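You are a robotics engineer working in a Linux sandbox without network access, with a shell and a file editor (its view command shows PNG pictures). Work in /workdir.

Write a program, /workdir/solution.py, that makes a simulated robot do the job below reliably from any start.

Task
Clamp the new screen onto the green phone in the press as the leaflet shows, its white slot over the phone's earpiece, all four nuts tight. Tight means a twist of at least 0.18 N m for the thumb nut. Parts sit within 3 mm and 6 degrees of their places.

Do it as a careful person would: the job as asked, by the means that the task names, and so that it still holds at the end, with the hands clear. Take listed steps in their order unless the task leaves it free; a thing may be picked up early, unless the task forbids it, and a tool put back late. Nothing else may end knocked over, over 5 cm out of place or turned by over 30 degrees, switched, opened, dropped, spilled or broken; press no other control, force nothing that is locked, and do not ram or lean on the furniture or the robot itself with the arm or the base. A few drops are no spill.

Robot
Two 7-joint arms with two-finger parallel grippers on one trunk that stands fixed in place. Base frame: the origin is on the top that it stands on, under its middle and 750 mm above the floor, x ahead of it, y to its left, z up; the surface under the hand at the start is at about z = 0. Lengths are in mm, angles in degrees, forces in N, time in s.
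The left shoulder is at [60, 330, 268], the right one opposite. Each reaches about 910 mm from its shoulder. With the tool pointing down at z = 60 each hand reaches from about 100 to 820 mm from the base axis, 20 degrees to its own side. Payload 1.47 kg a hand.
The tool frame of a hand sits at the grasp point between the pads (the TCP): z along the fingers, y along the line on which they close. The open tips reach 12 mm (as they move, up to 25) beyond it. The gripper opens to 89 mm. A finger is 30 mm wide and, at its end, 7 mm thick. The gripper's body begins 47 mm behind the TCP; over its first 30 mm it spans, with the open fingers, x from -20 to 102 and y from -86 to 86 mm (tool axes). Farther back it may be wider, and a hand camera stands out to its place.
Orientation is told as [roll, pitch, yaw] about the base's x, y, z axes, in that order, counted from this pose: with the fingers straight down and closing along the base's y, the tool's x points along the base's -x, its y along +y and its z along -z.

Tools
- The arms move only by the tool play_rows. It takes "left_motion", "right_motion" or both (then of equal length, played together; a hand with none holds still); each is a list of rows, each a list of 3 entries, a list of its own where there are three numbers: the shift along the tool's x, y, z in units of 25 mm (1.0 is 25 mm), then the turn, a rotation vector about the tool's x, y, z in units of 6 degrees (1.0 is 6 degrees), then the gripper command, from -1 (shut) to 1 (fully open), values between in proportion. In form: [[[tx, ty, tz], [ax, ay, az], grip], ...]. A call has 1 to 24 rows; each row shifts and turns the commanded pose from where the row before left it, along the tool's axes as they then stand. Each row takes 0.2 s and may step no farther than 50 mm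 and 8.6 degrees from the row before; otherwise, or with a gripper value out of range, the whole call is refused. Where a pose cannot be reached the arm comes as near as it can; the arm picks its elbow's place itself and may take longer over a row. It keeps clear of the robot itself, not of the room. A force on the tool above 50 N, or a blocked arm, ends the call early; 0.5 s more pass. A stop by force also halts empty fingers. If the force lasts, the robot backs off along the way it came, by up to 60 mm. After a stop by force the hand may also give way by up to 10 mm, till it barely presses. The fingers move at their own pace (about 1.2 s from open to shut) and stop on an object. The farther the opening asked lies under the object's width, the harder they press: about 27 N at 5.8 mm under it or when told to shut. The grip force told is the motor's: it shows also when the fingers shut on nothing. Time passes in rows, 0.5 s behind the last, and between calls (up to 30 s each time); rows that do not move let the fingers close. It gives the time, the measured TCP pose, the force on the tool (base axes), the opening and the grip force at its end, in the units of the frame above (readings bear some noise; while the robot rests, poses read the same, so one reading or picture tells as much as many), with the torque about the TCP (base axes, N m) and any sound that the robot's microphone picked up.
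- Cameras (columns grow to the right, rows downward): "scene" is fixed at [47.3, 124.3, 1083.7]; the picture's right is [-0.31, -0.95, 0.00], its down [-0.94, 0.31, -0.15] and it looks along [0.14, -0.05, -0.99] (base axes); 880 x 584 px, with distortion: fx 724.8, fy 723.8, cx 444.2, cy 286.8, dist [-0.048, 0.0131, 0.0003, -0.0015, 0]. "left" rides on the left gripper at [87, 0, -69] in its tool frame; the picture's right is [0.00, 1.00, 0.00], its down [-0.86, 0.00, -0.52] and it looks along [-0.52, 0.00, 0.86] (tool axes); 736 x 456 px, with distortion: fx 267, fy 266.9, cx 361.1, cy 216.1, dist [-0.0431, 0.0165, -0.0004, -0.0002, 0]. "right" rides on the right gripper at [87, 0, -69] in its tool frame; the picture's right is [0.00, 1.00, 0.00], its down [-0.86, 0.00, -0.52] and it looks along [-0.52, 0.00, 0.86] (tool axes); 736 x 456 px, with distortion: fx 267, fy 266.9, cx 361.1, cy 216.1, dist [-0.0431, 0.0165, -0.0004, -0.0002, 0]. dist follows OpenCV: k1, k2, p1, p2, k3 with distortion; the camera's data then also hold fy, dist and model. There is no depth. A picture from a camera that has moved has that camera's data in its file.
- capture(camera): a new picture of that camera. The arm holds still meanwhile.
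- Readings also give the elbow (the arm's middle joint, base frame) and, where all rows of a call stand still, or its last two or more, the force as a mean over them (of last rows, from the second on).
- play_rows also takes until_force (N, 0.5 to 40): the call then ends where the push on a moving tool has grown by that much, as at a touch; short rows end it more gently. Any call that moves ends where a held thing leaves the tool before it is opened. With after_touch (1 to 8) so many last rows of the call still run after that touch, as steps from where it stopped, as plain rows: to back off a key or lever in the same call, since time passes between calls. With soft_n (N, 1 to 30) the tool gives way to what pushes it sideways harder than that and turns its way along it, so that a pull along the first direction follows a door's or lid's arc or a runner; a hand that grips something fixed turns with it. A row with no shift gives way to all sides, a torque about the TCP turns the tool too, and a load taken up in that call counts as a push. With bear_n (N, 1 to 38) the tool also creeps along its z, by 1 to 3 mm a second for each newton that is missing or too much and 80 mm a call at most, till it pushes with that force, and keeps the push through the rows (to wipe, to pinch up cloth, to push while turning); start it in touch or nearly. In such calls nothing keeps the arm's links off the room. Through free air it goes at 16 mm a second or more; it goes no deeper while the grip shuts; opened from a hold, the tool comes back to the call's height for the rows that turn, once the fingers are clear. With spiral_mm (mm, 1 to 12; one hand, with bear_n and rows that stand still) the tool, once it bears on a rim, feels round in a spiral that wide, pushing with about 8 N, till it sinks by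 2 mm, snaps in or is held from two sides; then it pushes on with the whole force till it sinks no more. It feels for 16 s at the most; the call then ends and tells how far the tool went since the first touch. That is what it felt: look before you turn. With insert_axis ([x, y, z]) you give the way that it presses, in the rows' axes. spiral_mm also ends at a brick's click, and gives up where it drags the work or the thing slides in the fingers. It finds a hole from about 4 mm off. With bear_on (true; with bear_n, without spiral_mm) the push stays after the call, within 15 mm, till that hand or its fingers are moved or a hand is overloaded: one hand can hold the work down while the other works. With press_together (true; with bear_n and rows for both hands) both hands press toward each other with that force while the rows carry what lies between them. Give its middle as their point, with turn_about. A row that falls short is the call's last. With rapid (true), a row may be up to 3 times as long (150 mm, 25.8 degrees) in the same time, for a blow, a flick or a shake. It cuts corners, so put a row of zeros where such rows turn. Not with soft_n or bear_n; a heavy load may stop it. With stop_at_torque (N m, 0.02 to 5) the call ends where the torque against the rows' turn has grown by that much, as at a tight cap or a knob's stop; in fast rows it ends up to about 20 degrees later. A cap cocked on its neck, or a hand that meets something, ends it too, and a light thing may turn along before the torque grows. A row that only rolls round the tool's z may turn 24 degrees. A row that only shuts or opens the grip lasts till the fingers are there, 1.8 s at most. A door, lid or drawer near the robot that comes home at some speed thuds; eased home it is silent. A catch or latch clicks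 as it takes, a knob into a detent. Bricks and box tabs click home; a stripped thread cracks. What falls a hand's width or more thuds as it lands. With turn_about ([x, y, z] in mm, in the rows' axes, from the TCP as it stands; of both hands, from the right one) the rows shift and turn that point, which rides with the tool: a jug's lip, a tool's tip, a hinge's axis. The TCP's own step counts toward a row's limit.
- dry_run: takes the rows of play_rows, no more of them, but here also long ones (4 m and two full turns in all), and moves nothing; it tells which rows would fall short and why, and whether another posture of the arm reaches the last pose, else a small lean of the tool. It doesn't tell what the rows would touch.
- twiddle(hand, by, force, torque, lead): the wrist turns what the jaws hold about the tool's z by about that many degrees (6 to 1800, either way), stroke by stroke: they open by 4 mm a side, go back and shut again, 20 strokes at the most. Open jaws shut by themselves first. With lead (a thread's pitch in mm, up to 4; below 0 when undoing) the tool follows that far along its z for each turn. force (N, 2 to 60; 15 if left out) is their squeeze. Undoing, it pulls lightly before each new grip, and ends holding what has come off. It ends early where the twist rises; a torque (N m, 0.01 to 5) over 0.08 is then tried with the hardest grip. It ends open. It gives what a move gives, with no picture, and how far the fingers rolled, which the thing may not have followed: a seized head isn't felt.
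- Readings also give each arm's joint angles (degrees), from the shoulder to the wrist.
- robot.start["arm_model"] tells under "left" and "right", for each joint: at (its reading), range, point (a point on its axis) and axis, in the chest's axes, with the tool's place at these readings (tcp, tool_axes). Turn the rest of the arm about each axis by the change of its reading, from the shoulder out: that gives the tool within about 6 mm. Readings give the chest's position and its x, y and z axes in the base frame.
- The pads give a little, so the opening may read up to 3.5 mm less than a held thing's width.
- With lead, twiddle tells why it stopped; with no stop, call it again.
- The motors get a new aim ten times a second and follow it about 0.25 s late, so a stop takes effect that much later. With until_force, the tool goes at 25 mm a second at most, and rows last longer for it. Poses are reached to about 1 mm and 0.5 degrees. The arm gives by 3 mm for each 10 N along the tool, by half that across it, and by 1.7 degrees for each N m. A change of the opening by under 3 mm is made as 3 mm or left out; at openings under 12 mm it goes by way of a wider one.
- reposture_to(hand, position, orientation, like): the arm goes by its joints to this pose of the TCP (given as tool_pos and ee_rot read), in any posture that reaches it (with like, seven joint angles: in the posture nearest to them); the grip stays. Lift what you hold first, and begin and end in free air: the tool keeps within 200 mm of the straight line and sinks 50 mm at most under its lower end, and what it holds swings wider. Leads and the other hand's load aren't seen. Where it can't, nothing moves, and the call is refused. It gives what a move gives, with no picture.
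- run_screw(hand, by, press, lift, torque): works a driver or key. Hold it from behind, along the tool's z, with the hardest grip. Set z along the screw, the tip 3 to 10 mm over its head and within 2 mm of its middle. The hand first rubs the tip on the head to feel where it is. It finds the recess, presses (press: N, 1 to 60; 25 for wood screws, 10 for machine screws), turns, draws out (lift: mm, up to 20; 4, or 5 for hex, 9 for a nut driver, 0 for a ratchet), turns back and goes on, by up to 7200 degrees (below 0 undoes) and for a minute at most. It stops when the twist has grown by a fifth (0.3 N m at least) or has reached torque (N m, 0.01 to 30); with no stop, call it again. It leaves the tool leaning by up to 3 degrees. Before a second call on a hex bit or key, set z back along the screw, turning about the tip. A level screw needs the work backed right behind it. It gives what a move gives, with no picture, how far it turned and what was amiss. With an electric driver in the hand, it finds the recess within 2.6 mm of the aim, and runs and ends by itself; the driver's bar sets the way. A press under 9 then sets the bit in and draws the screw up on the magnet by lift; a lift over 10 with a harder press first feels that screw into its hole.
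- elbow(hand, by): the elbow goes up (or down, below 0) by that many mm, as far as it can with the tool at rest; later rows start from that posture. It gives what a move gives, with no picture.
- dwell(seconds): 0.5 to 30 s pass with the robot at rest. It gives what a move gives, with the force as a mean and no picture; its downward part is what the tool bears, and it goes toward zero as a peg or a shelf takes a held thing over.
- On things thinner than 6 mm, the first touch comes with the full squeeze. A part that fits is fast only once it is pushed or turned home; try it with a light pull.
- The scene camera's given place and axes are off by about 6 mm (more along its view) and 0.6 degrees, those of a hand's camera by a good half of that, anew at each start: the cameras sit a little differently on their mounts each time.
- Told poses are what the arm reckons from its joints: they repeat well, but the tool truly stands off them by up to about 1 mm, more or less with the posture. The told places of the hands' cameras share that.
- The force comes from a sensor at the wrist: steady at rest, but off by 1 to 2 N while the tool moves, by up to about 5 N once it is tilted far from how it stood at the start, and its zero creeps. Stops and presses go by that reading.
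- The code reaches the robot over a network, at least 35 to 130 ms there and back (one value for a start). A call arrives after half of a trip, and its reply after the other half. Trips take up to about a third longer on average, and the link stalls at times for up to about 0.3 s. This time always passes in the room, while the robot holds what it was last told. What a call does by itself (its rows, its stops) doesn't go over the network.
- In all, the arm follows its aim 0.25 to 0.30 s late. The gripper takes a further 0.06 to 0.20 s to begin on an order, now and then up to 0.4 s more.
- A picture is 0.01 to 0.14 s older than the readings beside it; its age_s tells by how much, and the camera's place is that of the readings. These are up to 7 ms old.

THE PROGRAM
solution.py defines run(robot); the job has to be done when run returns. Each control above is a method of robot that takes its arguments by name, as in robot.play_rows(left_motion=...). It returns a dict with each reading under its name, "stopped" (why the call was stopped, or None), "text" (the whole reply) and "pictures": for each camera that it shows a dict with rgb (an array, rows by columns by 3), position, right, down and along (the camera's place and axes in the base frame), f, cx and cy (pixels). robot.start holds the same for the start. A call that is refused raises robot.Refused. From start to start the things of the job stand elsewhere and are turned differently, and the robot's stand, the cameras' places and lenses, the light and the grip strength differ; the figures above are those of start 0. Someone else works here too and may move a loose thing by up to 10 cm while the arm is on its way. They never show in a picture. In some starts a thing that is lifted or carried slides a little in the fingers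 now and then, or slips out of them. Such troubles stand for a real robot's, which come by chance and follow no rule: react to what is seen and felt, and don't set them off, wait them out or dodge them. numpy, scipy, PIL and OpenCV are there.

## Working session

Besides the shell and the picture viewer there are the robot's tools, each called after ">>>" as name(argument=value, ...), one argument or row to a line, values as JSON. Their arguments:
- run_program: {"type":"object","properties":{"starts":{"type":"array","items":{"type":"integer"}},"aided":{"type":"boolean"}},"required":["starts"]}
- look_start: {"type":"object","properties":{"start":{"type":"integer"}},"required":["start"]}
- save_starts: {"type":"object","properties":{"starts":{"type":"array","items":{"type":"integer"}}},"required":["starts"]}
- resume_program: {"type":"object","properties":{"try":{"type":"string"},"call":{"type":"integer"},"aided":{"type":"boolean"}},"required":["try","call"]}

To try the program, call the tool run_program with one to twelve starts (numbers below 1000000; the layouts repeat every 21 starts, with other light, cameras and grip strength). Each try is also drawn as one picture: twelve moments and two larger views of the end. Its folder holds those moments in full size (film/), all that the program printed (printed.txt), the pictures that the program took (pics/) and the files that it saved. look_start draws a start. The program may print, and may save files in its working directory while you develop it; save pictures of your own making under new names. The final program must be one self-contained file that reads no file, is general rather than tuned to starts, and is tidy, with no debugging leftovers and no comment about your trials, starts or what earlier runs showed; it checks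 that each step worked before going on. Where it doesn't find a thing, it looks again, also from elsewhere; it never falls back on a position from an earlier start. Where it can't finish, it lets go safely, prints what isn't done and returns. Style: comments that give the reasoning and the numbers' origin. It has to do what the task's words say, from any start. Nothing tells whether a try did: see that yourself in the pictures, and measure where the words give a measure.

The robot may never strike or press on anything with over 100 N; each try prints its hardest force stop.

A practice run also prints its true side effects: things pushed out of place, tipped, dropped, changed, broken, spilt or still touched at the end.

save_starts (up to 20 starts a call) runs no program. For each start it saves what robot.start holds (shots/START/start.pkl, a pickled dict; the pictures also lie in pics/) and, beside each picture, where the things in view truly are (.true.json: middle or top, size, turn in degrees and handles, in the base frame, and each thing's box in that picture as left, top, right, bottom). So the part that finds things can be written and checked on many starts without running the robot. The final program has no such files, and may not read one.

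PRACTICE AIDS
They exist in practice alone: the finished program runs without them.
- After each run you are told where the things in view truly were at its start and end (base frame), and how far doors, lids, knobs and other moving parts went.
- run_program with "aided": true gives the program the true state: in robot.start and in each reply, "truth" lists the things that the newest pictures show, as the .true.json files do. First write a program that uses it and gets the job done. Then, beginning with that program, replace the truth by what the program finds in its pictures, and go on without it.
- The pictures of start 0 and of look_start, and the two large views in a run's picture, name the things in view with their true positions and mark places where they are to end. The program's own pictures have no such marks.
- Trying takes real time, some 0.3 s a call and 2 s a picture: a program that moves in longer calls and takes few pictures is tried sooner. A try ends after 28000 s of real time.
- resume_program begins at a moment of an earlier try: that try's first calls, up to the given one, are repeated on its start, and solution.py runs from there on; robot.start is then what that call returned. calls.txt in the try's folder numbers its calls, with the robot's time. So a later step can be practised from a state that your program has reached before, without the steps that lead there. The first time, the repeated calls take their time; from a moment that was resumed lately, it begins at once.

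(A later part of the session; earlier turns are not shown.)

```bash
cd /workdir && cat src/f_arms.py src/g_plans.py
```

```text
# --------------------------------------------------------------------------------------
# The arms: their postures, and moving them.
# --------------------------------------------------------------------------------------

class Setback(Exception):
    """A step didn't work out; the job looks again and goes on from what it finds."""


class OutOfReach(Setback):
    """The arm can't do what was planned; nothing has changed on the table."""


# Balls that stand for an arm: 2 for its column, 5 from the shoulder to the elbow, 4 on to the wrist, and
# 7 in the tool frame for the hand. Their radii give the distances that the robot keeps, as dry_run tells them.
HAND_BALLS = np.array([(0, 0, -240), (0, 0, -165), (0, 41, -75), (0, -41, -75), (87, 0, -70), (0, 22, 0), (0, -22, 0)])
RADII = np.array([63, 63, 63, 55, 55, 60, 65, 65, 65, 62, 80, 82, 75, 48, 48, 22, 25, 25])


class Links:
    """An arm's kinematics from the robot's own model, for many postures at once."""

    def __init__(self, model, chest):
        self.at, self.range = np.array(model['at']), np.array(model['range'])
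        self.axes = unit(np.array(model['axis'])) @ chest[:3, :3].T
        self.points = apply(chest, model['point'])
        self.tool = chest @ frame(model['tcp'], np.array(model['tool_axes']).T)
        self.cross = np.cross(np.eye(3), self.axes[:, None])
        self.shoulder = self.points[0]

    def forward(self, joints):
        """The tool's poses, and a point on each joint's axis with that axis."""
        angles = np.radians(joints - self.at)[..., None, None]
        turns = np.eye(3) + np.sin(angles) * self.cross + (1 - np.cos(angles)) * (self.cross @ self.cross)
        rotation, offset = np.tile(np.eye(3), (len(joints), 1, 1)), np.zeros((len(joints), 3))
        points, axes = [], []
        for k, point in enumerate(self.points):
            points.append(rotation @ point + offset)
            axes.append(rotation @ self.axes[k])
            rotation = rotation @ turns[:, k]
            offset = points[-1] - rotation @ point
        poses = np.tile(np.eye(4), (len(joints), 1, 1))
        poses[:, :3, :3], poses[:, :3, 3] = rotation, offset
        return poses @ self.tool, np.stack(points, 1), np.stack(axes, 1)

    def solve(self, goals, joints, rounds):
        """Moves each posture to its goal by the least joint motion; also tells which got there."""
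        low, high = self.range[:, 0] + 3, self.range[:, 1] - 3
        for done in range(rounds + 1):
            poses, points, axes = self.forward(joints)
            # A radian of the tool's turn counts as 250 mm, the length of the hand from the wrist.
            turning = Rotation.from_matrix(goals[:, :3, :3] @ np.swapaxes(poses[:, :3, :3], 1, 2)).as_rotvec()
            error = np.c_[goals[:, :3, 3] - poses[:, :3, 3], 250 * turning]
            if done == rounds or norm(error).max() < 1:
                return joints, norm(error) < 2
            effect = np.concatenate([np.cross(axes, poses[:, None, :3, 3] - points), 250 * axes], 2)
            for _ in range(2):
                square = np.swapaxes(effect, 1, 2) @ effect + 100 * np.eye(6)
                step = np.degrees(effect @ np.linalg.solve(square, error[..., None]))[..., 0]
                # A joint that is at its limit and would go on is left out, and the others try again.
                effect = effect * ~((joints <= low) & (step < 0) | (joints >= high) & (step > 0))[..., None]
            joints = np.clip(joints + step / np.maximum(abs(step).max(1, keepdims=True) / 30, 1), low, high)

    def balls(self, joints):
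        """The centres of the balls that stand for the arm; see RADII."""
        poses, points, _ = self.forward(joints)
        column = np.broadcast_to(self.shoulder - np.outer((180, 90), (0, 0, 1)), (len(joints), 2, 3))
        upper = np.linspace(points[:, 1], points[:, 2], 5, axis=1)
        fore = np.linspace(points[:, 3], points[:, 4], 5, axis=1)[:, 1:]
        hand = poses[:, None, :3, 3] + HAND_BALLS @ np.swapaxes(poses[:, :3, :3], 1, 2)
        return np.concatenate([column, upper, fore, hand], 1)

    def gap(self, joints, strangers):
        """How far each posture keeps the arm from itself and from the strangers, which are balls too."""
        balls = self.balls(joints)
        own = norm(balls[:, 9:, None] - balls[:, None, :6]) - RADII[9:, None] - RADII[:6]
        other = norm(balls[:, 4:, None] - strangers[:, :3]) - RADII[4:, None] - strangers[:, 3]
        return np.minimum(own.min((1, 2)), other.min((1, 2)))

    def strain(self, joints, strangers):
        """How awkward each posture is: 0 for a relaxed one, infinite for one that isn't clear."""
        gap = self.gap(joints, strangers)
        margin = np.minimum(joints - self.range[:, 0], self.range[:, 1] - joints)
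        strain = ((ramp(margin, 25, 0) ** 2).sum(1) * 2 + ramp(gap, 25, 0) ** 2 * 5
                  + (joints[:, 2] / 90) ** 2 + (joints[:, 4] / 120) ** 2 + 3 * ramp(joints[:, 5], 15, 0)
                  # Nearly stretched out, the arm can't lift straight up.
                  + 3 * ramp(joints[:, 3], 45, 20))
        return np.where(gap > 0, strain, np.inf)

    def postures(self, goals, strangers):
        """The easiest posture for each goal, and its strain."""
        # Seeds: the plain posture and, for goals near the arm's own foot, the elbow swung to either
        # side; each with the hand at three turns.
        kinds = np.array([(0, 0, 0, 120, 0, 60), (30, -25, -30, 160, -20, 45), (-30, -25, 30, 160, 20, 45)], float)
        goals = np.array(goals)
        away = goals[:, :3, 3] - self.shoulder
        bearing = np.degrees(np.arctan2(away[:, 1], away[:, 0])) * self.axes[0, 2]
        near = norm(away[:, :2]) < 260
        tries = [(k, np.r_[seed[0] + bearing[k], seed[1:], roll]) for k in np.flatnonzero(norm(away[:, :2]) < 900)
                 for seed in (kinds if near[k] else kinds[:1]) for roll in (-120, 0, 120)]
        best, least = np.zeros((len(goals), 7)), np.full(len(goals), np.inf)
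        if tries:
            owners, seeds = map(np.array, zip(*tries))
            joints, reached = self.solve(goals[owners], seeds, 25)
            for k, posture, strain in zip(owners, joints, np.where(reached, self.strain(joints, strangers), np.inf)):
                if strain < least[k]:
                    best[k], least[k] = posture, strain
        return best, least


# The pole that carries the scene camera leans back from the mast's plate; as balls (x, y, z, radius).
POLE = np.linspace((-2, 0, 104, 35), (-110, 0, 583, 35), 12)


class Arm:
    """One arm and its camera. `aim` is the pose that the robot was last told, as well as it is known."""

    def __init__(self, robot, side, readings):
        self.robot, self.side, self.readings = robot, side, readings
        chest = frame(readings['chest position'], np.array(readings['chest axes']).T)
        self.links, self.mount = Links(readings['arm_model'][side], chest), Mount()
        self.skew, self.asked = np.eye(4), OPEN
        self.aim = self.pose
        # Parked, the hand is out to its own side, far enough for the upper arm to stand straight up.
        self.outward = 1 if side == 'left' else -1
        self.rest = upright(*self.links.shoulder[:2] + (260, 370 * self.outward), 180 + 55 * self.outward, TALL + 75) @ DOWN
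        self.rest_posture = self.links.postures([self.rest], POLE)[0]
        self.strangers = POLE
        self.parked = False

    def reading(self, name):
        return self.readings[f'{self.side}_{name}']

    @property
    def pose(self):
        return self.mount.arm @ tool_pose(self.reading('tool_pos'), self.reading('ee_rot')) @ self.skew

    @property
    def joints(self):
        return np.array(self.reading('joint angles'))

    @property
    def opening(self):
        return self.reading('gripper_width')

    def call(self, tool, **arguments):
        """Moves by one of the robot's tools; tells why it stopped early or was refused, if so."""
        self.parked = False
        try:
            self.readings.update(getattr(self.robot, tool)(**arguments))
        except self.robot.Refused as refusal:
            self.readings['stopped'] = f'refused: {refusal}'
        return self.readings['stopped']

    def look(self):
        view = View(self.robot.capture(camera=self.side)['pictures'][self.side], self.mount, self.opening)
        # The camera's told pose and the tool's differ by some tenths of a mm. Parts are measured
        # from the camera, so the tool is reckoned from there too.
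        change = inverse(self.pose) @ view.tool
        self.skew, self.aim = self.skew @ change, self.aim @ change
        return view

    def rows(self, poses, step, turn_step):
        rows, here = [], self.aim
        for pose in poses:
            distance, angle = apart(here, pose)
            count = int(max(distance / step, angle / turn_step)) + 1
            for there in [blend(here, pose, k / count) for k in range(1, count + 1)]:
                motion, here = untwist(inverse(here) @ there), there
                rows.append([(motion[:3] / 25).tolist(), (motion[3:] / 6).tolist(), 2 * self.asked / OPEN - 1])
        return rows

    def play(self, rows, **options):
        for first in range(0, len(rows), 24):
            stopped = self.call('play_rows', **{f'{self.side}_motion': rows[first:first + 24]}, **options)
            if stopped:
                self.aim = self.pose
                return stopped
        return None

    def attempt(self, *poses, step=30.0, **options):
        """Goes through the poses in straight lines; tells whether it got to the last."""
        if self.play(self.rows(poses, step, 8.0), **options):
            return False
        distance, angle = apart(poses[-1], self.pose)
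        reached = distance < 4 and angle < 2
        # Each move lands with a scatter of some 0.4 mm that doesn't last, so only half of a miss is believed.
        self.aim = blend(poses[-1], self.pose, 0.5) if reached else self.pose
        return reached

    def move(self, *poses, **options):
        # After a call that has pressed on something, the robot's aim may lie off its pose; one miss shows by how much.
        if not (self.attempt(*poses, **options) or not self.readings['stopped'] and self.attempt(poses[-1], **options)):
            raise Setback(f'the {self.side} hand did not get where it should ({self.readings["stopped"]})')

    def can_follow(self, poses):
        """The robot's own word on whether its rows get through these poses from here."""
        poses = [poses[k] for k in np.unique(np.linspace(0, len(poses) - 1, 24).round().astype(int))]
        try:
            return 'short' not in self.robot.dry_run(**{f'{self.side}_motion': self.rows(poses, 1e3, 1e3)})['text']
        except self.robot.Refused:
            return False

    def set_opening(self, opening):
        self.asked = float(np.clip(opening, 0, OPEN))
        if abs(self.opening - self.asked) > 1:
            self.play(self.rows([self.aim], 1, 1))

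    def swing(self, posture, pose=None):
        """Goes to a posture by the joints, unless the robot refuses. It strays at most 200 mm from the
        straight line and 50 mm under it, so a swing that comes near those bounds is made in halves."""
        way = self.links.forward(np.linspace(self.joints, posture, 21))[0]
        places = way[:, :3, 3]
        if (norm(places - np.linspace(places[0], places[-1], 21)).max() > 130
                or places[:, 2].min() < places[[0, -1], 2].min() - 30):
            return self.swing((self.joints + posture) / 2) and self.swing(posture, pose)
        pose = way[-1] if pose is None else pose
        told = inverse(self.mount.arm) @ pose @ inverse(self.skew)
        stopped = self.call('reposture_to', hand=self.side, position=place_of(told).tolist(),
                            orientation=roll_pitch_yaw(told).tolist(), like=posture.tolist())
        self.aim = self.pose
        return not stopped and apart(pose, self.pose)[0] < 10

    def approaches(self, goals):
        """The easiest posture for each goal, and its strain there or on the way in."""
        postures, strains = self.links.postures(goals, self.strangers)
        behind, reached = self.links.solve(backed(goals, HOVER), postures, 8)
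        return postures, np.maximum(strains, np.where(reached, self.links.strain(behind, self.strangers), np.inf))

    def drawn_in(self, pose):
        """The pose moved to where the arm turns freely: 340 mm from the shoulder, ahead of the mast,
        and over all that stands."""
        away = (place_of(pose) - self.links.shoulder) * (1, 1, 0)
        bearing = self.outward * max(self.outward * np.degrees(np.arctan2(away[1], away[0])), -50)
        return at_least(frame(apply(turn(z=bearing), (340, 0, 0)) - away) @ pose, TALL + 75)

    def routes(self, goal, posture, room):
        """Free ways to over a goal, as (poses, postures): direct and low ones first, then high and drawn-in ones."""
        for first, last, drawn_in in ((110, 110, 0), (170, 110, 0), (170, 170, 0), (110, 110, 1), (170, 170, 1),
                                      (240, 240, 1), (TALL + 75, TALL + 75, 0), (TALL + 75, 110, 1), (110, TALL + 75, 1)):
            start, end = at_least(self.aim, first), at_least(goal, last)
            stations = [start, self.drawn_in(start), self.drawn_in(end), end] if drawn_in else [start, end]
            seeds = np.repeat([self.joints, posture], len(stations) // 2, 0)
            postures, reached = self.links.solve(np.array(stations), seeds, 20)
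            way = np.concatenate([np.linspace(a, b, 30) for a, b in zip(postures, postures[1:])])
            # Between its ends the swing may differ from this guess, and is given more room.
            spare = np.minimum(np.sin(np.linspace(0, np.pi, len(way))) * 5, 1)
            if (reached.all() and (self.links.gap(way, self.strangers) > 15 * spare - 15).all()
                    and (room.clearance(self.links.forward(way)[0], self.opening) >= 30 * spare).all()):
                yield stations, postures

    def travel(self, goal, posture, room):
        """Takes the empty hand to a pose. A way that the robot gives up is planned anew from where it ended."""
        for skip in (0, 1, 3, 5):
            for stations, postures in itertools.islice(self.routes(goal, posture, room), skip, skip + 1):
                if apart(self.aim, stations[0])[0] > 2:
                    self.attempt(stations[0], step=45)
                if all(map(self.swing, postures[1:], stations[1:])) and (
                        apart(stations[-1], goal)[0] < 2 or self.attempt(goal, step=45)):
                    return
        raise OutOfReach(f'there is no free way for the {self.side} hand')

    def park(self, room):
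        if not self.parked:
            self.travel(self.rest, self.rest_posture[0], room)
            self.parked = True


# --------------------------------------------------------------------------------------
# Plans: which hand takes a part, by which grasp, and along which way it is carried.
# --------------------------------------------------------------------------------------

WIDTH = {'stop': 32, 'pad': 62, 'phone': 64, 'screen': 61, 'plate': 62, 'bar': 24, 'washer': 20, 'nut': 28}
# How high the fingertips are over a part's underside. The screen and the washers are so thin that
# the tips reach past them, beside the stand and the rail.
TIPS = {'stop': 4.0, 'pad': 1.5, 'phone': 1.5, 'screen': -1.5, 'plate': 2.0, 'bar': 2.5, 'washer': -1.5, 'nut': 4.0}
# A carried part stays this high: over every loose thing (19 mm), and over the studs at the press.
CARRY, OVER_STUDS = 28.0, STUD_TOP + 9
# The height at which a part that comes down first meets the press: a peg, the stops or the studs.
ENTRY = {'stop': PEG_TOP, **dict.fromkeys(('pad', 'phone', 'screen', 'plate'), BASE_TOP + HEIGHT['stop']),
         **dict.fromkeys(('bar', 'washer', 'nut'), STUD_TOP)}
# The studs are M8, and a nut that is set on one stands this far over its seat.
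PITCH, THREAD = 1.25, 8.5


class Part:
    def __init__(self, kind, pose):
        self.kind, self.pose = kind, pose
        self.seat, self.relays = None, 0

    @property
    def thing(self):
        return SHAPES[self.kind], self.pose


Grasp = collections.namedtuple('Grasp', 'tool width cost plain')
Pick = collections.namedtuple('Pick', 'cost key grasp opening posture')
Plan = collections.namedtuple('Plan', 'cost key arm part grasp opening posture goal seat')


def drop_gap(kind):
    """Tips that reach past a thin part stop short of what it is laid on, and it falls the rest."""
    return {'screen': 4.0, 'washer': 2.0}.get(kind, 0.0)


def lowest_point(kind, pose):
    return apply(pose, np.concatenate(SHAPES[kind].corners))[:, 2].min()


def pinches(kind, pose, rail_yaw):
    """Where the fingers can close on a part, as (x, y, bearing, width, cost, the most lean) in its own frame."""
    if kind == 'stop':
        # In line with an arm, from its end to the socket's outer face; across an arm's end; across the corners.
        return [(-3.5, -8, 90, 32, 0, 60), (-8, -3.5, 0, 32, 0, 60), (-3.5, -27, 0, 9, 2.5, 0), (-27, -3.5, 90, 9, 2.5, 0),
                (-4, -4, 45, 33.9, 1, 30), (-11.5, -11.5, 135, 35.4, 1.5, 60)]
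    # A leaning pad holds a thin part by one corner only.
    lean = 60 if HEIGHT[kind] > 10 else 30 if HEIGHT[kind] > 5 else 0
    if kind not in ('washer', 'nut'):
        return [(x, 0, 90, WIDTH[kind], abs(x) / 12, lean) for x in (0, 10, -10, 25, -25, 42, -42)]
    if lean_of(pose) > 8:
        bearings = [np.degrees(np.arctan2(pose[2, 1], pose[2, 0])) + 90]
    elif kind == 'washer' and pose[2, 3] == LEVELS['washer'][0]:
        bearings = [rail_yaw - yaw_of(pose) + 90]
    else:
        bearings = range(0, 180, 30)
    return [(0, 0, bearing, WIDTH[kind], 0, lean) for bearing in bearings]


def grasps(kind, pose, rail_yaw):
    """The tool's poses in the part's frame. Only plain ones, square to a level part, are sure enough
    for the press; the others are for getting a part out of a tight place or back on its feet."""
    height, found = HEIGHT[kind], []
    floor = max(lowest_point(kind, pose) + min(TIPS[kind], 1.5), 0.7)
    # Taken by its upper half only, a part needs less room beside it, but may slide less before it falls.
    depths = ((height / 2 - TIPS[kind], 0), (0, 1.5))[:1 + (height > 6)]
    for (x, y, bearing, width, cost, most), flip, lean, (depth, extra) in itertools.product(
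            pinches(kind, pose, rail_yaw), (0, 180), range(-60, 61, 15), depths):
        closing = (pose @ turn(z=bearing + flip))[:3, 0]
        if abs(closing[2]) > 0.65 or abs(lean) > (0 if extra else most):
            continue
        down = unit(closing * closing[2] - (0, 0, 1))
        # Leaning about the closing axis keeps the pads flat on the part, but lowers one corner of the tips.
        tips = (frame(apply(pose, (x, y, height / 2)), np.c_[np.cross(closing, down), closing, down])
                @ turn(y=lean) @ shift(z=depth))
        tips = raised(tips, max(floor - apply(tips, at_height(oblong(30, width + 15), 0))[:, 2].min(), 0))
        found.append(Grasp(inverse(pose) @ tips @ shift(z=-tip_reach(width)), width, cost + extra + abs(lean) / 12,
                           abs(x) < 28 and bearing % 90 * (kind == 'stop') == 0 and lean == 0 and pose[2, 2] > 0.998))
    return found


def pick_options(arm, part, room, rail_yaw, plain):
    """The grasps that the arm can make, the easiest first."""
    open_grasps = {k: grasp for k, grasp in enumerate(grasps(part.kind, part.pose, rail_yaw)) if grasp.plain or not plain}
    fitting = []
    # The fingers come in with 6 mm of play on each side, or with less where neighbours are close.
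    for (play, cost), width in itertools.product(((6, 0), (3, 1.5), (2, 4)), {grasp.width for grasp in open_grasps.values()}):
        keys = [k for k, grasp in open_grasps.items() if grasp.width == width]
        tools = np.reshape([part.pose @ open_grasps[k].tool for k in keys], (-1, 4, 4))
        for k in itertools.compress(keys, room.fits(tools, width, play, tight=play < 3)):
            grasp = open_grasps.pop(k)
            fitting.append((grasp.cost + cost, k, grasp, width + 2 * play))
    if not fitting:
        return []
    postures, strains = arm.approaches(np.array([part.pose @ grasp.tool for _, _, grasp, _ in fitting]))
    spot = tuple((place_of(part.pose) // 20).tolist())
    return sorted((Pick(cost + strain, (arm.side, spot, k, plain), grasp, opening, posture)
                   for (cost, k, grasp, opening), posture, strain in zip(fitting, postures, strains) if strain < np.inf),
                  key=lambda pick: pick.cost)


def pair_up(arm, part, picks, goals, room):
    """Plans that join the picks with goals, each a (seat, part's pose, cost), that the same hand can reach."""
    pairs = [(pick, goal) for pick in picks for goal in goals if (goal[1] @ pick.grasp.tool)[2, 2] < -0.45]
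    tools = np.array([raised(pose, drop_gap(part.kind)) @ pick.grasp.tool for pick, (_, pose, _) in pairs])
    widths, free = np.array([pick.grasp.width for pick, _ in pairs]), np.zeros(len(pairs), bool)
    for width in set(widths):
        free[widths == width] = room.fits(tools[widths == width], width, 5, tight=goals[0][0] is not None)
    fitting = np.flatnonzero(free)
    if not len(fitting):
        return []
    # Many pairs end in the same pose of the tool.
    _, first, same = np.unique(tools[fitting].reshape(-1, 16).round(2), axis=0, return_index=True, return_inverse=True)
    postures, strains = arm.approaches(tools[fitting][first])
    return [Plan(pick.cost + cost + strains[k] + norm(place_of(pose) - place_of(part.pose)) / 500
                 + abs(postures[k, 6] - pick.posture[6]) / 300 + 0.5 * arm.parked,
                 pick.key, arm, part, pick.grasp, pick.opening, pick.posture, pose, seat)
            for (pick, (seat, pose, cost)), k in zip((pairs[i] for i in fitting), same.ravel()) if strains[k] < np.inf]


def find_way(plan, room):
    """The tool's poses from a plan's grasp to straight over its goal; or None.

    The way is as low as the room allows, so that a part that slips doesn't fall far.
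    """
    arm, width, start, end = plan.arm, plan.grasp.width, plan.part.pose @ plan.grasp.tool, plan.goal @ plan.grasp.tool
    load, shares = apply(inverse(plan.grasp.tool), underside(plan.part.kind)), np.linspace(0, 1, 49)
    last_height = CARRY if plan.seat is None else ENTRY[plan.part.kind] + 9
    # A hand that has ducked under the overhang first backs out.
    backing = np.array([backed(start, by) for by in np.linspace(0, HOVER, 6)])
    backing = backing[:1 + np.argmax(room.clearance(backing, width, load, closely=True) > -20)]
    start = backing[-1]
    yaw = yaw_of(end @ inverse(start))
    rest = untwist(inverse(turn(z=yaw) @ start) @ end) * (0, 0, 0, 1, 1, 1)
    line = place_of(end) - place_of(start)
    aside = unit(np.cross((0, 0, 1), line))
    ways = []
    # The hand turns the short or the long way round, at any stage of a straight or a bowed way.
    for total, (early, late), bow in itertools.product((yaw, yaw - np.copysign(360, yaw)),
                                                       ((0, 1), (0.4, 1), (0, 0.6), (0.35, 0.65)),
                                                       (0, 70, -70, 150, -150, 260, -260)):
        turned = ramp(shares, early, late)
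        poses = np.tile(np.eye(4), (len(shares), 1, 1))
        poses[:, :3, :3] = (Rotation.from_rotvec(np.outer(turned, (0, 0, total)), degrees=True).as_matrix() @ start[:3, :3]
                            @ Rotation.from_rotvec(np.outer(turned, rest[3:]), degrees=True).as_matrix())
        poses[:, :3, 3] = place_of(start) + np.outer(shares, line) + np.outer(4 * bow * shares * (1 - shares), aside)
        lowest = (poses[:, 2, :3] @ load.T).min(1) + poses[:, 2, 3]
        run = np.r_[0, norm(np.diff(poses[:, :2, 3], axis=0)).cumsum()]
        # Where the part starts from, it may be closer to things than it is allowed to come on its way.
        need = 8 - room.clearance(poses, width, load)
        need[run < 12] = 8 - room.clearance(poses[run < 12], width, load, closely=True)
        heights = poses[:, 2, 3] + np.maximum(need, CARRY - lowest)
        heights[-1] = max(heights[-1], poses[-1, 2, 3] + last_height - lowest[-1])
        heights = (ndimage.maximum_filter1d(heights, 3) - abs(run[:, None] - run)).max(1)
        lowest, poses[:, 2, 3] = lowest + heights - poses[:, 2, 3], heights
        if lowest.max() < 190:
            ways.append((run[-1] / 300 + abs(total) / 180 + lowest.mean() / 15 + lowest.max() / 60 + (late - early < 1) / 10, poses))
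    if not ways:
        return None
    costs, ways = map(np.array, zip(*sorted(ways, key=lambda way: way[0])))
    # Follow each way with the joints, from the grasp to the part's goal.
    joints, worst = np.tile(plan.posture, (len(ways), 1)), np.zeros(len(ways))
    for poses in [*np.swapaxes(ways, 0, 1)[::2], np.tile(end, (len(ways), 1, 1))]:
        joints, reached = arm.links.solve(poses, joints, 4)
        worst = np.maximum(worst, np.where(reached, arm.links.strain(joints, arm.strangers), np.inf))
    best = (costs + worst).argmin()
    if worst[best] == np.inf:
        return None
    kept = [*backing[1:], ways[best, 0]]
    for pose, following in zip(ways[best, 1:], ways[best, 2:]):
        distance, angle = apart(kept[-1], following)
        if distance > 28 or angle > 7.5:
            kept.append(pose)
    return kept + [ways[best, -1]]


def rightings(kind, pose):
    """The attitudes, each with a cost, in which to let go of a part that now lies at `pose`.

    A part that has tipped over needn't be set quite upright: from 30 degrees off, it falls the rest.
    One that lies on its head is first laid on its side.
    """
    if kind in ('pad', 'plate', 'bar', 'washer') and pose[2, 2] < 0:
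        pose = pose @ turn(x=180)
    up, angle = pose[2, :3], np.degrees(np.arccos(np.clip(pose[2, 2], -1, 1)))
    if angle < 40:
        return [(turn(z=yaw_of(pose)), 0)]
    if angle > 140:
        tilts = [(turn(x=100) @ turn(z=yaw), 0) for yaw in range(0, 360, 90)]
    else:
        axis = unit(np.cross(up, (0, 0, 1)))
        tilts = [(twist(np.r_[0, 0, 0, rest * axis]), rest / 15) for rest in (0, 15, 30)]
    return [(raised(tilt, -lowest_point(kind, tilt)), cost) for tilt, cost in tilts]


def free_spots(kind, heights, start, end, shoulders):
    """Places on bare wood with room for a part and the fingers, those with the least detour first.

    They keep 280 mm from the shoulders: nearer to its own foot, an arm has to contort itself.
    """
    free = ((ndimage.distance_transform_edt(heights <= 0) * CELL > WIDTH[kind] / 2 + 22)
            & (ndimage.distance_transform_edt(heights <= STUD_TOP) * CELL > 100))
    spots = CELLS[free][:, :2]
    spots = spots[np.all([norm(spots - shoulder[:2]) > 280 for shoulder in shoulders], 0)]
    spots = spots[np.argsort(norm(spots - start[:2, 3]) + norm(spots - end[:2, 3]))]
    while len(spots):
        yield spots[0]
        spots = spots[norm(spots - spots[0]) > 45]
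```

```bash
cd /workdir && cat src/h_bench.py src/i_planner.py src/j_errand.py src/k_job.py
```

```text
# --------------------------------------------------------------------------------------
# The bench: what is where, as the hands' cameras show it.
# --------------------------------------------------------------------------------------

KIT = {'press': 1, 'stop': 4, 'pad': 1, 'phone': 1, 'screen': 1, 'plate': 1, 'bar': 2, 'washer': 4, 'nut': 4}
ROUND = range(0, 360, 30)
# The leaflet's steps in their order. Each seat is (x, y, z, the yaws that are right) on the press;
# each z is the one before plus that part's height, the screen lying sunk in the phone's rim.
SEATS = {
    'stop': [(*peg, BASE_TOP, (90 * k,)) for k, peg in enumerate(PEGS)],
    'pad': [(0, 0, BASE_TOP, (0, 180))],
    'phone': [(0, 0, 20.0, (0, 180))],
    'screen': [(0, 0, 26.0, (0, 180))],
    'plate': [(0, 0, 28.0, (0, 180))],
    'bar': [(x, 0, 38.0, (90, 270)) for x in (40, -40)],
    'washer': [(*stud, 50.0, ROUND) for stud in STUDS],
    'nut': [(*stud, 54.0, ROUND) for stud in STUDS],
}
# Where the cameras look straight down from for a survey, as (x, y, the tool's yaw), 420 mm up.
# Together they show all that the arms reach, most of it from three sides or more.
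SURVEY = {'right': ((330, -20, -90), (380, -330, -90), (300, -170, 180), (370, -170, 0)),
          'left': ((330, 20, 90), (380, 330, 90), (300, 560, 180), (330, 200, 180), (370, 500, 0))}


def overhead(x, y, yaw, z):
    """The tool's pose that has its camera look straight down from that place."""
    return upright(x, y, yaw, z) @ DOWN @ turn(y=31) @ shift(*-place_of(CAMERA))


class Bench:
    def __init__(self, robot):
        readings = dict(robot.start)
        self.arms = [Arm(robot, side, readings) for side in ('right', 'left')]
        for arm, other in zip(self.arms, self.arms[::-1]):
            # From the other arm's shoulder and elbow, which bulge, the robot keeps some 35 mm more.
            arm.strangers = np.r_[POLE, np.c_[other.links.balls(other.rest_posture)[0], RADII + 35 * (np.arange(len(RADII)) > 2)]]
        feet = [(FOOT, shift(*arm.links.shoulder[:2])) for arm in self.arms]
        self.fixed = self.own_body = stamp(np.zeros(CELLS.shape[:2], np.float32), [(MAST, np.eye(4)), *feet])
        self.parts, self.press, self.supports, self.rail_yaw = [], None, {}, 0.0

    def heights(self, *without):
        return stamp(self.fixed, self.others(*without))

    def room(self, *without):
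        return Room(self.heights(*without))

    def others(self, *parts):
        return [part.thing for part in self.parts if part not in parts]

    def seated(self, kind):
        return [part for part in self.parts if part.kind == kind and part.seat is not None]

    def loose(self, kind):
        return [part for part in self.parts if part.kind == kind and part.seat is None]

    def goals(self, kind):
        """The free seats of a kind, as (seat, pose) for every pose in which a part is right there."""
        if kind == 'screen':
            # It goes into the phone's rim; the slot and the earpiece are both at their part's +x end.
            return [(0, raised(phone.pose, SEATS['screen'][0][2] - SEATS['phone'][0][2])) for phone in self.seated('phone')]
        taken = [part.seat for part in self.seated(kind)]
        return [(seat, self.press.pose @ upright(x, y, yaw, z)) for seat, (x, y, z, yaws) in enumerate(SEATS[kind])
                for yaw in yaws if seat not in taken]

    def use(self, arm):
        """Gets the other arm out of this one's way."""
        for other in self.arms:
            if other is not arm:
                other.park(self.room())

    def survey_views(self):
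        room, views = self.room(), []
        for arm in sorted(self.arms, key=lambda arm: arm.parked):
            self.use(arm)
            arm.set_opening(OPEN)
            goals = [overhead(*station, 420) for station in SURVEY[arm.side]]
            for goal, posture in zip(goals, arm.links.postures(goals, arm.strangers)[0]):
                arm.travel(goal, posture, room)
                views.append(arm.look())
        return views

    def look_around(self, point, height=150):
        """Views of a place from three sides, by the arm that gets nearest to being straight over it."""
        room, offers = self.room(), []
        shifts = lattice((-60, 0, 60, 120), (-120, -60, 0, 60, 120), (0, 70, 190))
        for arm in self.arms:
            stations = []
            for side in (0, 120, 240):
                tools = np.array([upright(point[0] + x, point[1] + y, side + yaw, height + z) @ DOWN
                                  for x, y, z in shifts for yaw in (-30, 30)])
                tools = tools[room.clearance(tools, OPEN) > 30]
                postures, strains = arm.links.postures(tools, arm.strangers)
                costs = 2 * strains + norm(tools[:, :3, 3] - (*point[:2], height)) / 25
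                stations.append((costs.min(), tools[costs.argmin()], postures[costs.argmin()]))
            offers.append((sum(cost for cost, _, _ in stations) + 2 * arm.parked, arm, stations))
        _, arm, stations = min(offers, key=lambda offer: offer[0])
        self.use(arm)
        arm.set_opening(OPEN)
        views = []
        for _, tool, posture in sorted(stations, key=lambda station: station[2][6]):
            with contextlib.suppress(OutOfReach):
                arm.travel(tool, posture, room)
                views.append(arm.look())
        return views

    def first_survey(self):
        for arm in self.arms:
            arm.move(at_least(arm.aim, TALL + 75))
        views, mounts = self.survey_views(), [arm.mount for arm in self.arms]
        for mount in mounts:
            learn_wood(mount, [view for view in views if view.mount is mount])
        # The large parts show even through uncalibrated cameras, and calibrate them for the small ones.
        large = choose(candidates(('press', 'pad', 'phone', 'screen', 'plate', 'bar'), views), KIT)
        calibrate(mounts, views, large, (8, 6, 4, 3, 2, 1.5))
        self.map_table(views, calibrate(mounts, views, choose(candidates(KIT, views), KIT), (3, 2, 1.5)))

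    def survey(self):
        """Finds all anew that isn't on the press."""
        views = self.survey_views()
        self.parts = [part for part in self.parts if part.seat is not None]
        if self.parts:
            self.parts.append(self.press)
        wanted = {kind: count - sum(part.kind == kind for part in self.parts) for kind, count in KIT.items()}
        found = candidates([kind for kind in KIT if wanted[kind]], views, others=self.others())
        self.map_table(views, choose(found, wanted, self.others()))

    def map_table(self, views, found):
        self.parts += [Part(kind, pose) for kind, pose in found]
        note('FOUND', ' '.join('%s(%.0f,%.0f,%.0f)' % (k, *place_of(p)) for k, p in found)[:109], len(found))
        self.press = self.loose('press')[0]
        # The stand and the rail are wood themselves; they are known by what lies on them, and remembered.
        for screen in (part for part in self.loose('screen') if part.pose[2, 3] > 5):
            self.supports['stand'] = Shape().solid(prism(oblong(131, 61), -0.5, 0)), screen.pose
        washers = np.array([place_of(part.pose) for part in self.loose('washer') if part.pose[2, 3] > 5])
        if len(washers) > 1 and 'rail' not in self.supports:
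            along = np.linalg.svd(washers - washers.mean(0))[2][0]
            self.rail_yaw = np.degrees(np.arctan2(along[1], along[0]))
            rail = Shape().solid(prism(oblong(190, 22), 0, 4)).solid(prism(oblong(190, 12), 0, 7))
            self.supports['rail'] = rail, upright(*washers.mean(0)[:2], self.rail_yaw)
        others = open_ends(lean_leaflets(carve(views, self.others())))
        self.fixed = stamp(np.where(self.own_body > 0, self.own_body, others), self.supports.values())

    def follow(self, part, view):
        """Measures a part anew in a close view, and makes sure that it is still there."""
        pose, agree = fit_edges(part.kind, part.pose, [view], self.others(part),
                                (2, 2, 0, 0, 0, 0 if part.kind in ('nut', 'washer') else 3), (6, 4, 3, 2, 1.5, 1.5))
        note('follow', untwist(inverse(part.pose) @ pose), agree)
        if agree < 0.3 or apart(pose, part.pose)[0] > 6:
            raise Setback(f'the {part.kind} is not where it was')
        part.pose = pose

    def follow_press(self, view):
        """Measures the press anew, by its own edges and by those of the stops, which sit on it without play."""
        before = self.press.pose
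        level = upright(*before[:2, 3], yaw_of(before))
        members = [(part, inverse(before) @ part.pose) for part in (self.press, *self.seated('stop'))]
        sights = [Sight(view, SHAPES[part.kind], level @ place, self.others(part)) for part, place in members]
        pose = level @ twist(adjust(sights, lambda x: [(level @ twist(x) @ place, None) for _, place in members],
                                    (2, 2, 0.7, 0, 0, 1.5), (4, 3, 2, 1.5, 1.5)))
        agree = np.average([agreement([sight], pose @ place) for sight, (_, place) in zip(sights, members)],
                           weights=[len(sight.points) + 1e-6 for sight in sights])
        note('press', untwist(inverse(before) @ pose), pose[2, 3], agree)
        if agree < 0.12:
            raise Setback('the press is not where it was')
        for part in self.parts:
            if part is self.press or part.seat is not None:
                part.pose = pose @ inverse(before) @ part.pose


class Planner:
    """Chooses the next part's trip: right to its seat, or by way of the table where no hand can make that."""

    def __init__(self, bench):
        self.bench, self.spoilt = bench, set()

    def handicap(self, key):
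        """Where one of an arm's plans has proved out of reach, its others at that spot are suspect too."""
        return np.inf if key in self.spoilt else 1.5 * sum(other[:2] == key[:2] for other in self.spoilt)

    def direct_plans(self, part, pose=None):
        """The plans that take a part, from where it is or from `pose`, right to a seat."""
        bench, trial = self.bench, part if pose is None else Part(part.kind, pose)
        room, goals = bench.room(part), [(seat, pose, 0) for seat, pose in bench.goals(part.kind)]
        return [plan for arm in bench.arms
                for plan in pair_up(arm, trial, pick_options(arm, trial, room, bench.rail_yaw, plain=True), goals, room)]

    def way_for(self, plan):
        return find_way(plan, self.bench.room(plan.part))

    def first_workable(self, plans, limit=np.inf, also=lambda plan: True):
        plans = sorted((plan._replace(cost=plan.cost + self.handicap(plan.key)) for plan in plans), key=lambda plan: plan.cost)
        return next((plan for plan in plans[:16] if plan.cost < limit and also(plan) and self.way_for(plan)), None)

    def table_plans(self, part, picks, away_from=()):
        """For one free spot after the other, the plans that lay the part down there."""
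        bench = self.bench
        heights = stamp(bench.heights(part), away_from)
        room, shoulders = Room(heights), [arm.links.shoulder for arm in bench.arms]
        for x, y in itertools.islice(free_spots(part.kind, heights, part.pose, bench.press.pose, shoulders), 16):
            goals = [(None, upright(x, y, yaw) @ tilt, cost) for tilt, cost in rightings(part.kind, part.pose) for yaw in ROUND]
            free = room.headroom(room.wide, underside(part.kind) * (1, 1, 0), np.array([goal[1] for goal in goals])) > -1
            yield [plan for arm in picks for plan in pair_up(arm, part, picks[arm], list(itertools.compress(goals, free)), room)]

    def any_picks(self, part, room):
        return {arm: [pick for pick in pick_options(arm, part, room, self.bench.rail_yaw, plain=False)
                      if pick.key not in self.spoilt][:8] for arm in self.bench.arms}

    def relay_plan(self, part, limit, away_from=()):
        """A plan that lays a part down where a hand can take it on to its seat at less than that cost."""
        @functools.lru_cache(maxsize=None)
        def leads_on(x, y, yaw):
            return any(onward.cost < limit for onward in self.direct_plans(part, upright(x, y, yaw)))

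        def useful(plan):
            return limit == np.inf or lean_of(plan.goal) > 1 or leads_on(*plan.goal[:2, 3], round(yaw_of(plan.goal)))
        picks = {arm: [pick for pick in picks if pick.cost < limit + 1]
                 for arm, picks in self.any_picks(part, self.bench.room(part)).items()}
        found = (self.first_workable(plans, limit + 2, useful) for plans in self.table_plans(part, picks, away_from))
        return next(filter(None, found), None) if any(picks.values()) else None

    def clearing_plan(self, part):
        """A plan that moves a neighbour without which a part could be grasped."""
        for other in self.bench.parts:
            # The screen and the washers are thin, and better left on their stand and their rail.
            if (other is not part and other.seat is None and other.kind not in ('press', 'screen', 'washer')
                    and apart(other.pose, part.pose)[0] < 160):
                if any(pick.cost < 7 for picks in self.any_picks(part, self.bench.room(part, other)).values() for pick in picks):
                    plan = self.relay_plan(other, np.inf, [(Shape().solid(prism(disc(220), 0, 1)), part.pose)])
                    if plan:
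                        return plan
        return None

    def choose(self, kind):
        """The easiest way to get on with that kind. Costs under 4 are those of relaxed postures with room to spare."""
        parts = self.bench.loose(kind)
        direct = [plan for part in parts for plan in self.direct_plans(part)]
        for limit in (4, 7, 12):
            plans = itertools.chain((self.first_workable(direct, limit),),
                                    (self.relay_plan(part, limit - 0.5) for part in parts if part.relays < 2 or limit == 12),
                                    (self.clearing_plan(part) for part in parts if limit == 7 and not direct))
            plan = next(filter(None, plans), None)
            if plan:
                return plan
        return self.first_workable(direct)


# --------------------------------------------------------------------------------------
# One part's trip.
# --------------------------------------------------------------------------------------

class Errand:
    """Fetches a part by a plan and sets it down. `held` is the part's pose in the tool frame."""

    def __init__(self, planner, plan):
        self.planner, self.bench, self.plan = planner, planner.bench, plan
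        self.arm, self.part, self.kind, self.width = plan.arm, plan.part, plan.part.kind, plan.grasp.width
        self.held, self.way = inverse(plan.grasp.tool), None

    @property
    def in_hand(self):
        """The pads give, so a part reads up to 3.5 mm narrow; empty fingers go on to 8 mm under it."""
        return -4.5 < self.arm.opening - self.width < 2.5 and self.arm.asked < self.width

    @property
    def goal(self):
        """The plan's goal, as the press was last seen."""
        if self.plan.seat is None:
            return self.plan.goal
        return min((pose for seat, pose in self.bench.goals(self.kind) if seat == self.plan.seat),
                   key=lambda pose: apart(pose, self.plan.goal)[1])

    def tool_for(self, pose, lift=0.0):
        return raised(pose, lift) @ inverse(self.held)

    def height_left(self):
        return (self.arm.pose @ self.held)[2, 3] - self.goal[2, 3]

    def fetch(self):
        bench, arm, part = self.bench, self.arm, self.part
        bench.use(arm)
        arm.set_opening(self.plan.opening)
        arm.travel(backed(self.tool_for(part.pose), HOVER), self.plan.posture, bench.room())
        bench.follow(part, arm.look())
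        self.way = self.planner.way_for(self.plan)
        if self.way is None or not arm.can_follow([self.tool_for(part.pose), *self.way, self.tool_for(self.goal)]):
            raise OutOfReach(f'the {arm.side} arm could not carry the {self.kind} that way')
        arm.move(backed(self.tool_for(part.pose), 24))
        bench.follow(part, arm.look())
        arm.move(self.tool_for(part.pose), step=4, until_force=6)
        arm.set_opening(self.width - 8)
        note('grip', arm.opening - self.width, arm.reading('wrist_force'))
        if not self.in_hand:
            raise Setback(f'the fingers did not get hold of the {self.kind}')
        # Closing has pushed the part to the middle, so its place in the hand is measured now.
        view = arm.look()
        part.pose = shift(*(view.tool[:3, 1] * -(inverse(view.tool) @ part.pose @ self.plan.grasp.tool)[1, 3])) @ part.pose
        bench.follow(part, view)
        self.held = inverse(view.tool) @ part.pose

    def look(self):
        """Measures the part in the fingers, and the press under it."""
        if not self.in_hand:
            raise Setback(f'the {self.kind} slipped out of the fingers')
        view = self.arm.look()
        self.part.pose = view.tool @ self.held
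        pose, agree = fit_edges(self.kind, self.part.pose, [view], (), (1, 1, 1, 2, 2, 1))
        note('held', untwist(inverse(view.tool) @ pose @ inverse(self.held)), agree)
        if agree < 0.2:
            raise Setback(f'the {self.kind} has slid in the fingers')
        if self.plan.seat is not None:
            self.bench.follow_press(view)

    def carry(self):
        self.arm.move(*self.way)
        self.look()

    def lower(self, height, force, step):
        """Goes down to that height over the goal, or till something touches; tells how much height is left.

        A stop takes a quarter of a second to act, and adds 4 N for each mm of the rows' length.
        """
        self.arm.attempt(self.tool_for(self.goal, height), step=step, until_force=force)
        note('down', untwist(inverse(self.goal) @ self.arm.pose @ self.held), self.arm.reading('wrist_force'), self.arm.readings['stopped'])
        if not self.in_hand:
            raise Setback(f'the {self.kind} slipped out of the fingers')
        return self.height_left()

    def feel_round(self, force, width):
        self.arm.play(self.arm.rows([self.arm.aim] * 2, 1, 1), bear_n=force, spiral_mm=width)
        self.arm.aim = self.arm.pose
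        note('spiral', untwist(inverse(self.goal) @ self.arm.pose @ self.held), self.arm.readings['stopped'])

    def insert(self):
        """Brings the part down over its peg or studs, or in between the stops."""
        arm, kind = self.arm, self.kind
        entry, gap = ENTRY[kind] - SEATS[kind][0][2], drop_gap(kind)
        arm.move(self.tool_for(self.goal, entry + 5), step=15)
        self.look()
        note('miss', untwist(inverse(self.goal) @ self.part.pose))
        arm.move(self.tool_for(self.goal, entry + 1.5))
        if kind in ('pad', 'phone', 'screen', 'plate'):
            # The stops' chamfers lead these in; once past them, a part may drop the rest.
            for force in (5, 10, 15):
                if self.lower(gap or -1.5, force, 3) < gap + 2.5:
                    return
            if self.height_left() < entry - 4:
                return
        else:
            # The pegs and studs end in a narrow tip of 2 mm, and a part often lands on the step under it.
            # Pushed hard there, a washer or a nut would tilt in the fingers and jam.
            home = THREAD + 0.7 if kind == 'nut' else gap + 1.5
            for force, width in ((3, 2), (4, 3), (6, 4)):
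                if self.height_left() > entry - 3.5 and self.lower(entry - 5, 2, 0.7) > max(entry - 3.5, home):
                    self.feel_round(force + 3 * (kind in ('stop', 'bar')), width)
                if self.height_left() < home or self.lower(gap or -1.5, 2 * force - 2, 1.5) < home:
                    return
        raise Setback(f'the {kind} does not go down into its place')

    def withdraw(self):
        self.arm.set_opening(self.width + 10)
        self.arm.move(backed(self.arm.aim, HOVER))

    def set_down(self):
        bench, arm, part = self.bench, self.arm, self.part
        if self.plan.seat is None:
            self.lower(drop_gap(self.kind) or -1.5, 4, 3)
            part.relays += 1
        else:
            self.insert()
        part.pose = self.goal
        if self.kind == 'nut' and self.plan.seat is not None:
            part.pose = raised(part.pose, THREAD - twiddle(arm, 1800, 0.06) * PITCH / 360)
        self.withdraw()
        view = arm.look()
        part.seat = self.plan.seat
        if part.seat is not None:
            bench.follow_press(view)
        pose, agree = fit_edges(self.kind, part.pose, [view], bench.others(part), (1, 1, 1, 1, 1, 2))
        note('placed', untwist(inverse(part.pose) @ pose), agree)
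        if self.kind != 'stop':
            bench.follow(part, view) if agree > 0.4 else None
        if self.kind == 'screen' and part.seat is not None:
            settle_screen(bench, arm, part)

    def abandon(self):
        """Lays a part that is still held on the table, lets go and gets the hand clear."""
        planner, arm, part = self.planner, self.arm, self.part
        arm.aim = arm.pose
        if self.in_hand:
            arm.attempt(raised(arm.aim, max(OVER_STUDS - (arm.aim @ self.held)[2, 3], 0)))
            part.pose = arm.aim @ self.held
            picks = {arm: [Pick(0, (), self.plan.grasp._replace(tool=inverse(self.held)), self.width, arm.joints)]}
            plan = next(filter(None, map(planner.first_workable, planner.table_plans(part, picks))), None)
            note('LAY DOWN', plan and place_of(plan.goal))
            if plan:
                self.plan = plan
                arm.attempt(*planner.way_for(plan))
                arm.attempt(self.tool_for(plan.goal, -2), step=4, until_force=4)
        arm.set_opening(max(arm.asked, self.width + 10))
        arm.attempt(backed(arm.aim, HOVER))


# --------------------------------------------------------------------------------------
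# The screen, the nuts, and the job as a whole.
# --------------------------------------------------------------------------------------

def settle_screen(bench, arm, screen):
    """The phone's rim leaves the screen half a millimetre a side, so it often lands with an edge on
    the rim. The fingertips bear lightly on it and rub it round in small circles till it has dropped in."""
    goal = raised(bench.seated('phone')[0].pose, HEIGHT['phone'])
    arm.set_opening(30)
    on_glass = min((goal @ turn(z=yaw) @ DOWN @ shift(z=-tip_reach(30)) for yaw in (0, 180)), key=lambda pose: apart(pose, arm.aim)[1])
    arm.move(raised(on_glass, 5))
    arm.play(arm.rows([arm.aim] * 6, 1, 1), bear_n=3)
    arm.aim = arm.pose
    note('touch', untwist(inverse(on_glass) @ arm.pose), arm.reading('wrist_force'), arm.readings['stopped'], truth(arm, 'new screen'))
    for _ in range(2):
        middle = arm.aim
        arm.play(arm.rows([middle @ shift(*at) for at in (*disc(6, sides=10), *disc(6, sides=10), (0, 0), (0, 0), (0, 0))], 4, 1), bear_n=3)
        arm.aim = arm.pose
        note('rubbed', untwist(inverse(on_glass) @ arm.pose), arm.reading('wrist_force'), arm.readings['stopped'])
        arm.robot.capture(camera=arm.side)
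    arm.move(backed(arm.aim, HOVER))
    view = arm.look()
    bench.follow_press(view)
    pose, agree = fit_edges('screen', raised(goal, -2), [view], bench.others(screen, *bench.seated('phone')), (1, 1, 1, 1, 1, 2))
    note('settled', untwist(inverse(raised(goal, -2)) @ pose), agree, truth(arm, 'new screen'))


def twiddle(arm, most, torque):
    """Turns a nut down till its twist reaches the torque, or by `most` degrees; tells how far the fingers rolled."""
    rolled = 0.0
    for _ in range(4):
        stopped = arm.call('twiddle', hand=arm.side, by=max(most - rolled, 10), lead=PITCH, torque=torque)
        rolled += arm.readings['fingers rolled']
        note('twiddle', arm.readings['fingers rolled'], arm.pose[2, 3] - tip_reach(28), stopped)
        if stopped or rolled > most - 30:
            break
    arm.aim, arm.asked = arm.pose, arm.opening
    return rolled


def tighten(bench, nut):
    tools = np.array([nut.pose @ upright(0, 0, yaw, TIPS['nut'] + 1.5) @ DOWN @ shift(z=-tip_reach(WIDTH['nut'])) for yaw in ROUND])
    tools = tools[bench.room(nut).fits(tools, WIDTH['nut'], 6, tight=True)]
    _, _, arm, tool, posture = min((strain + 2 * arm.parked + abs(posture[6] - arm.joints[6]) / 300, k, arm, tool, posture)
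                                   for arm in bench.arms for k, (tool, posture, strain) in enumerate(zip(tools, *arm.approaches(tools))))
    tool = inverse(nut.pose) @ tool
    bench.use(arm)
    arm.set_opening(WIDTH['nut'] + 12)
    arm.travel(backed(nut.pose @ tool, 40), posture, bench.room())
    view = arm.look()
    bench.follow_press(view)
    pose, agree = fit_edges('nut', nut.pose, [view], bench.others(nut), (0.3, 0.3, 3, 0, 0, 0), (6, 4, 3, 2, 1.5, 1.5))
    note('NUT', nut.seat, untwist(inverse(nut.pose) @ pose), pose[2, 3], agree)
    arm.move(nut.pose @ tool, step=5, until_force=6)
    rolled = twiddle(arm, 1440, 0.25)
    nut.pose = raised(nut.pose, max(-rolled * PITCH / 360, SEATS['nut'][0][2] - nut.pose[2, 3]))
    arm.move(backed(arm.aim, 40))
    arm.look()


def run(robot):
    bench = Bench(robot)
    bench.first_survey()
    assemble(bench)


def assemble(bench):
    planner, setbacks = Planner(bench), 0
    for kind in SEATS:
        while len(bench.seated(kind)) < KIT[kind]:
            note('SNAP', snap(bench))
            plan = planner.choose(kind)
            if plan is None or setbacks >= 6:
                note('NO PLAN', kind)
                return
            note('PLAN', plan.part.kind, plan.arm.side, place_of(plan.part.pose), plan.seat, plan.cost, plan.posture)
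            errand = Errand(planner, plan)
            try:
                errand.fetch()
                errand.carry()
                errand.set_down()
            except OutOfReach as setback:
                note('SETBACK', setback)
                planner.spoilt.add(plan.key)
                setbacks += 0.3
            except Setback as setback:
                note('SETBACK', setback)
                setbacks += 1
                last = place_of(errand.arm.pose if errand.arm.asked < errand.width else plan.part.pose)
                note('RESCUE at', last, truth(errand.arm, plan.part.kind))
                errand.abandon()
                bench.look_around(last)
                note('RESCUE seen', truth(bench.arms[bench.arms[0].parked], plan.part.kind))
                note('SNAP', snap(bench))
                bench.survey()
    note('SNAP', snap(bench))
    for _ in range(2):
        for nut in sorted(bench.seated('nut'), key=lambda nut: (nut.seat % 2, nut.seat)):
            tighten(bench, nut)
    for arm in bench.arms:
        arm.park(bench.room())
    note('DONE')
```

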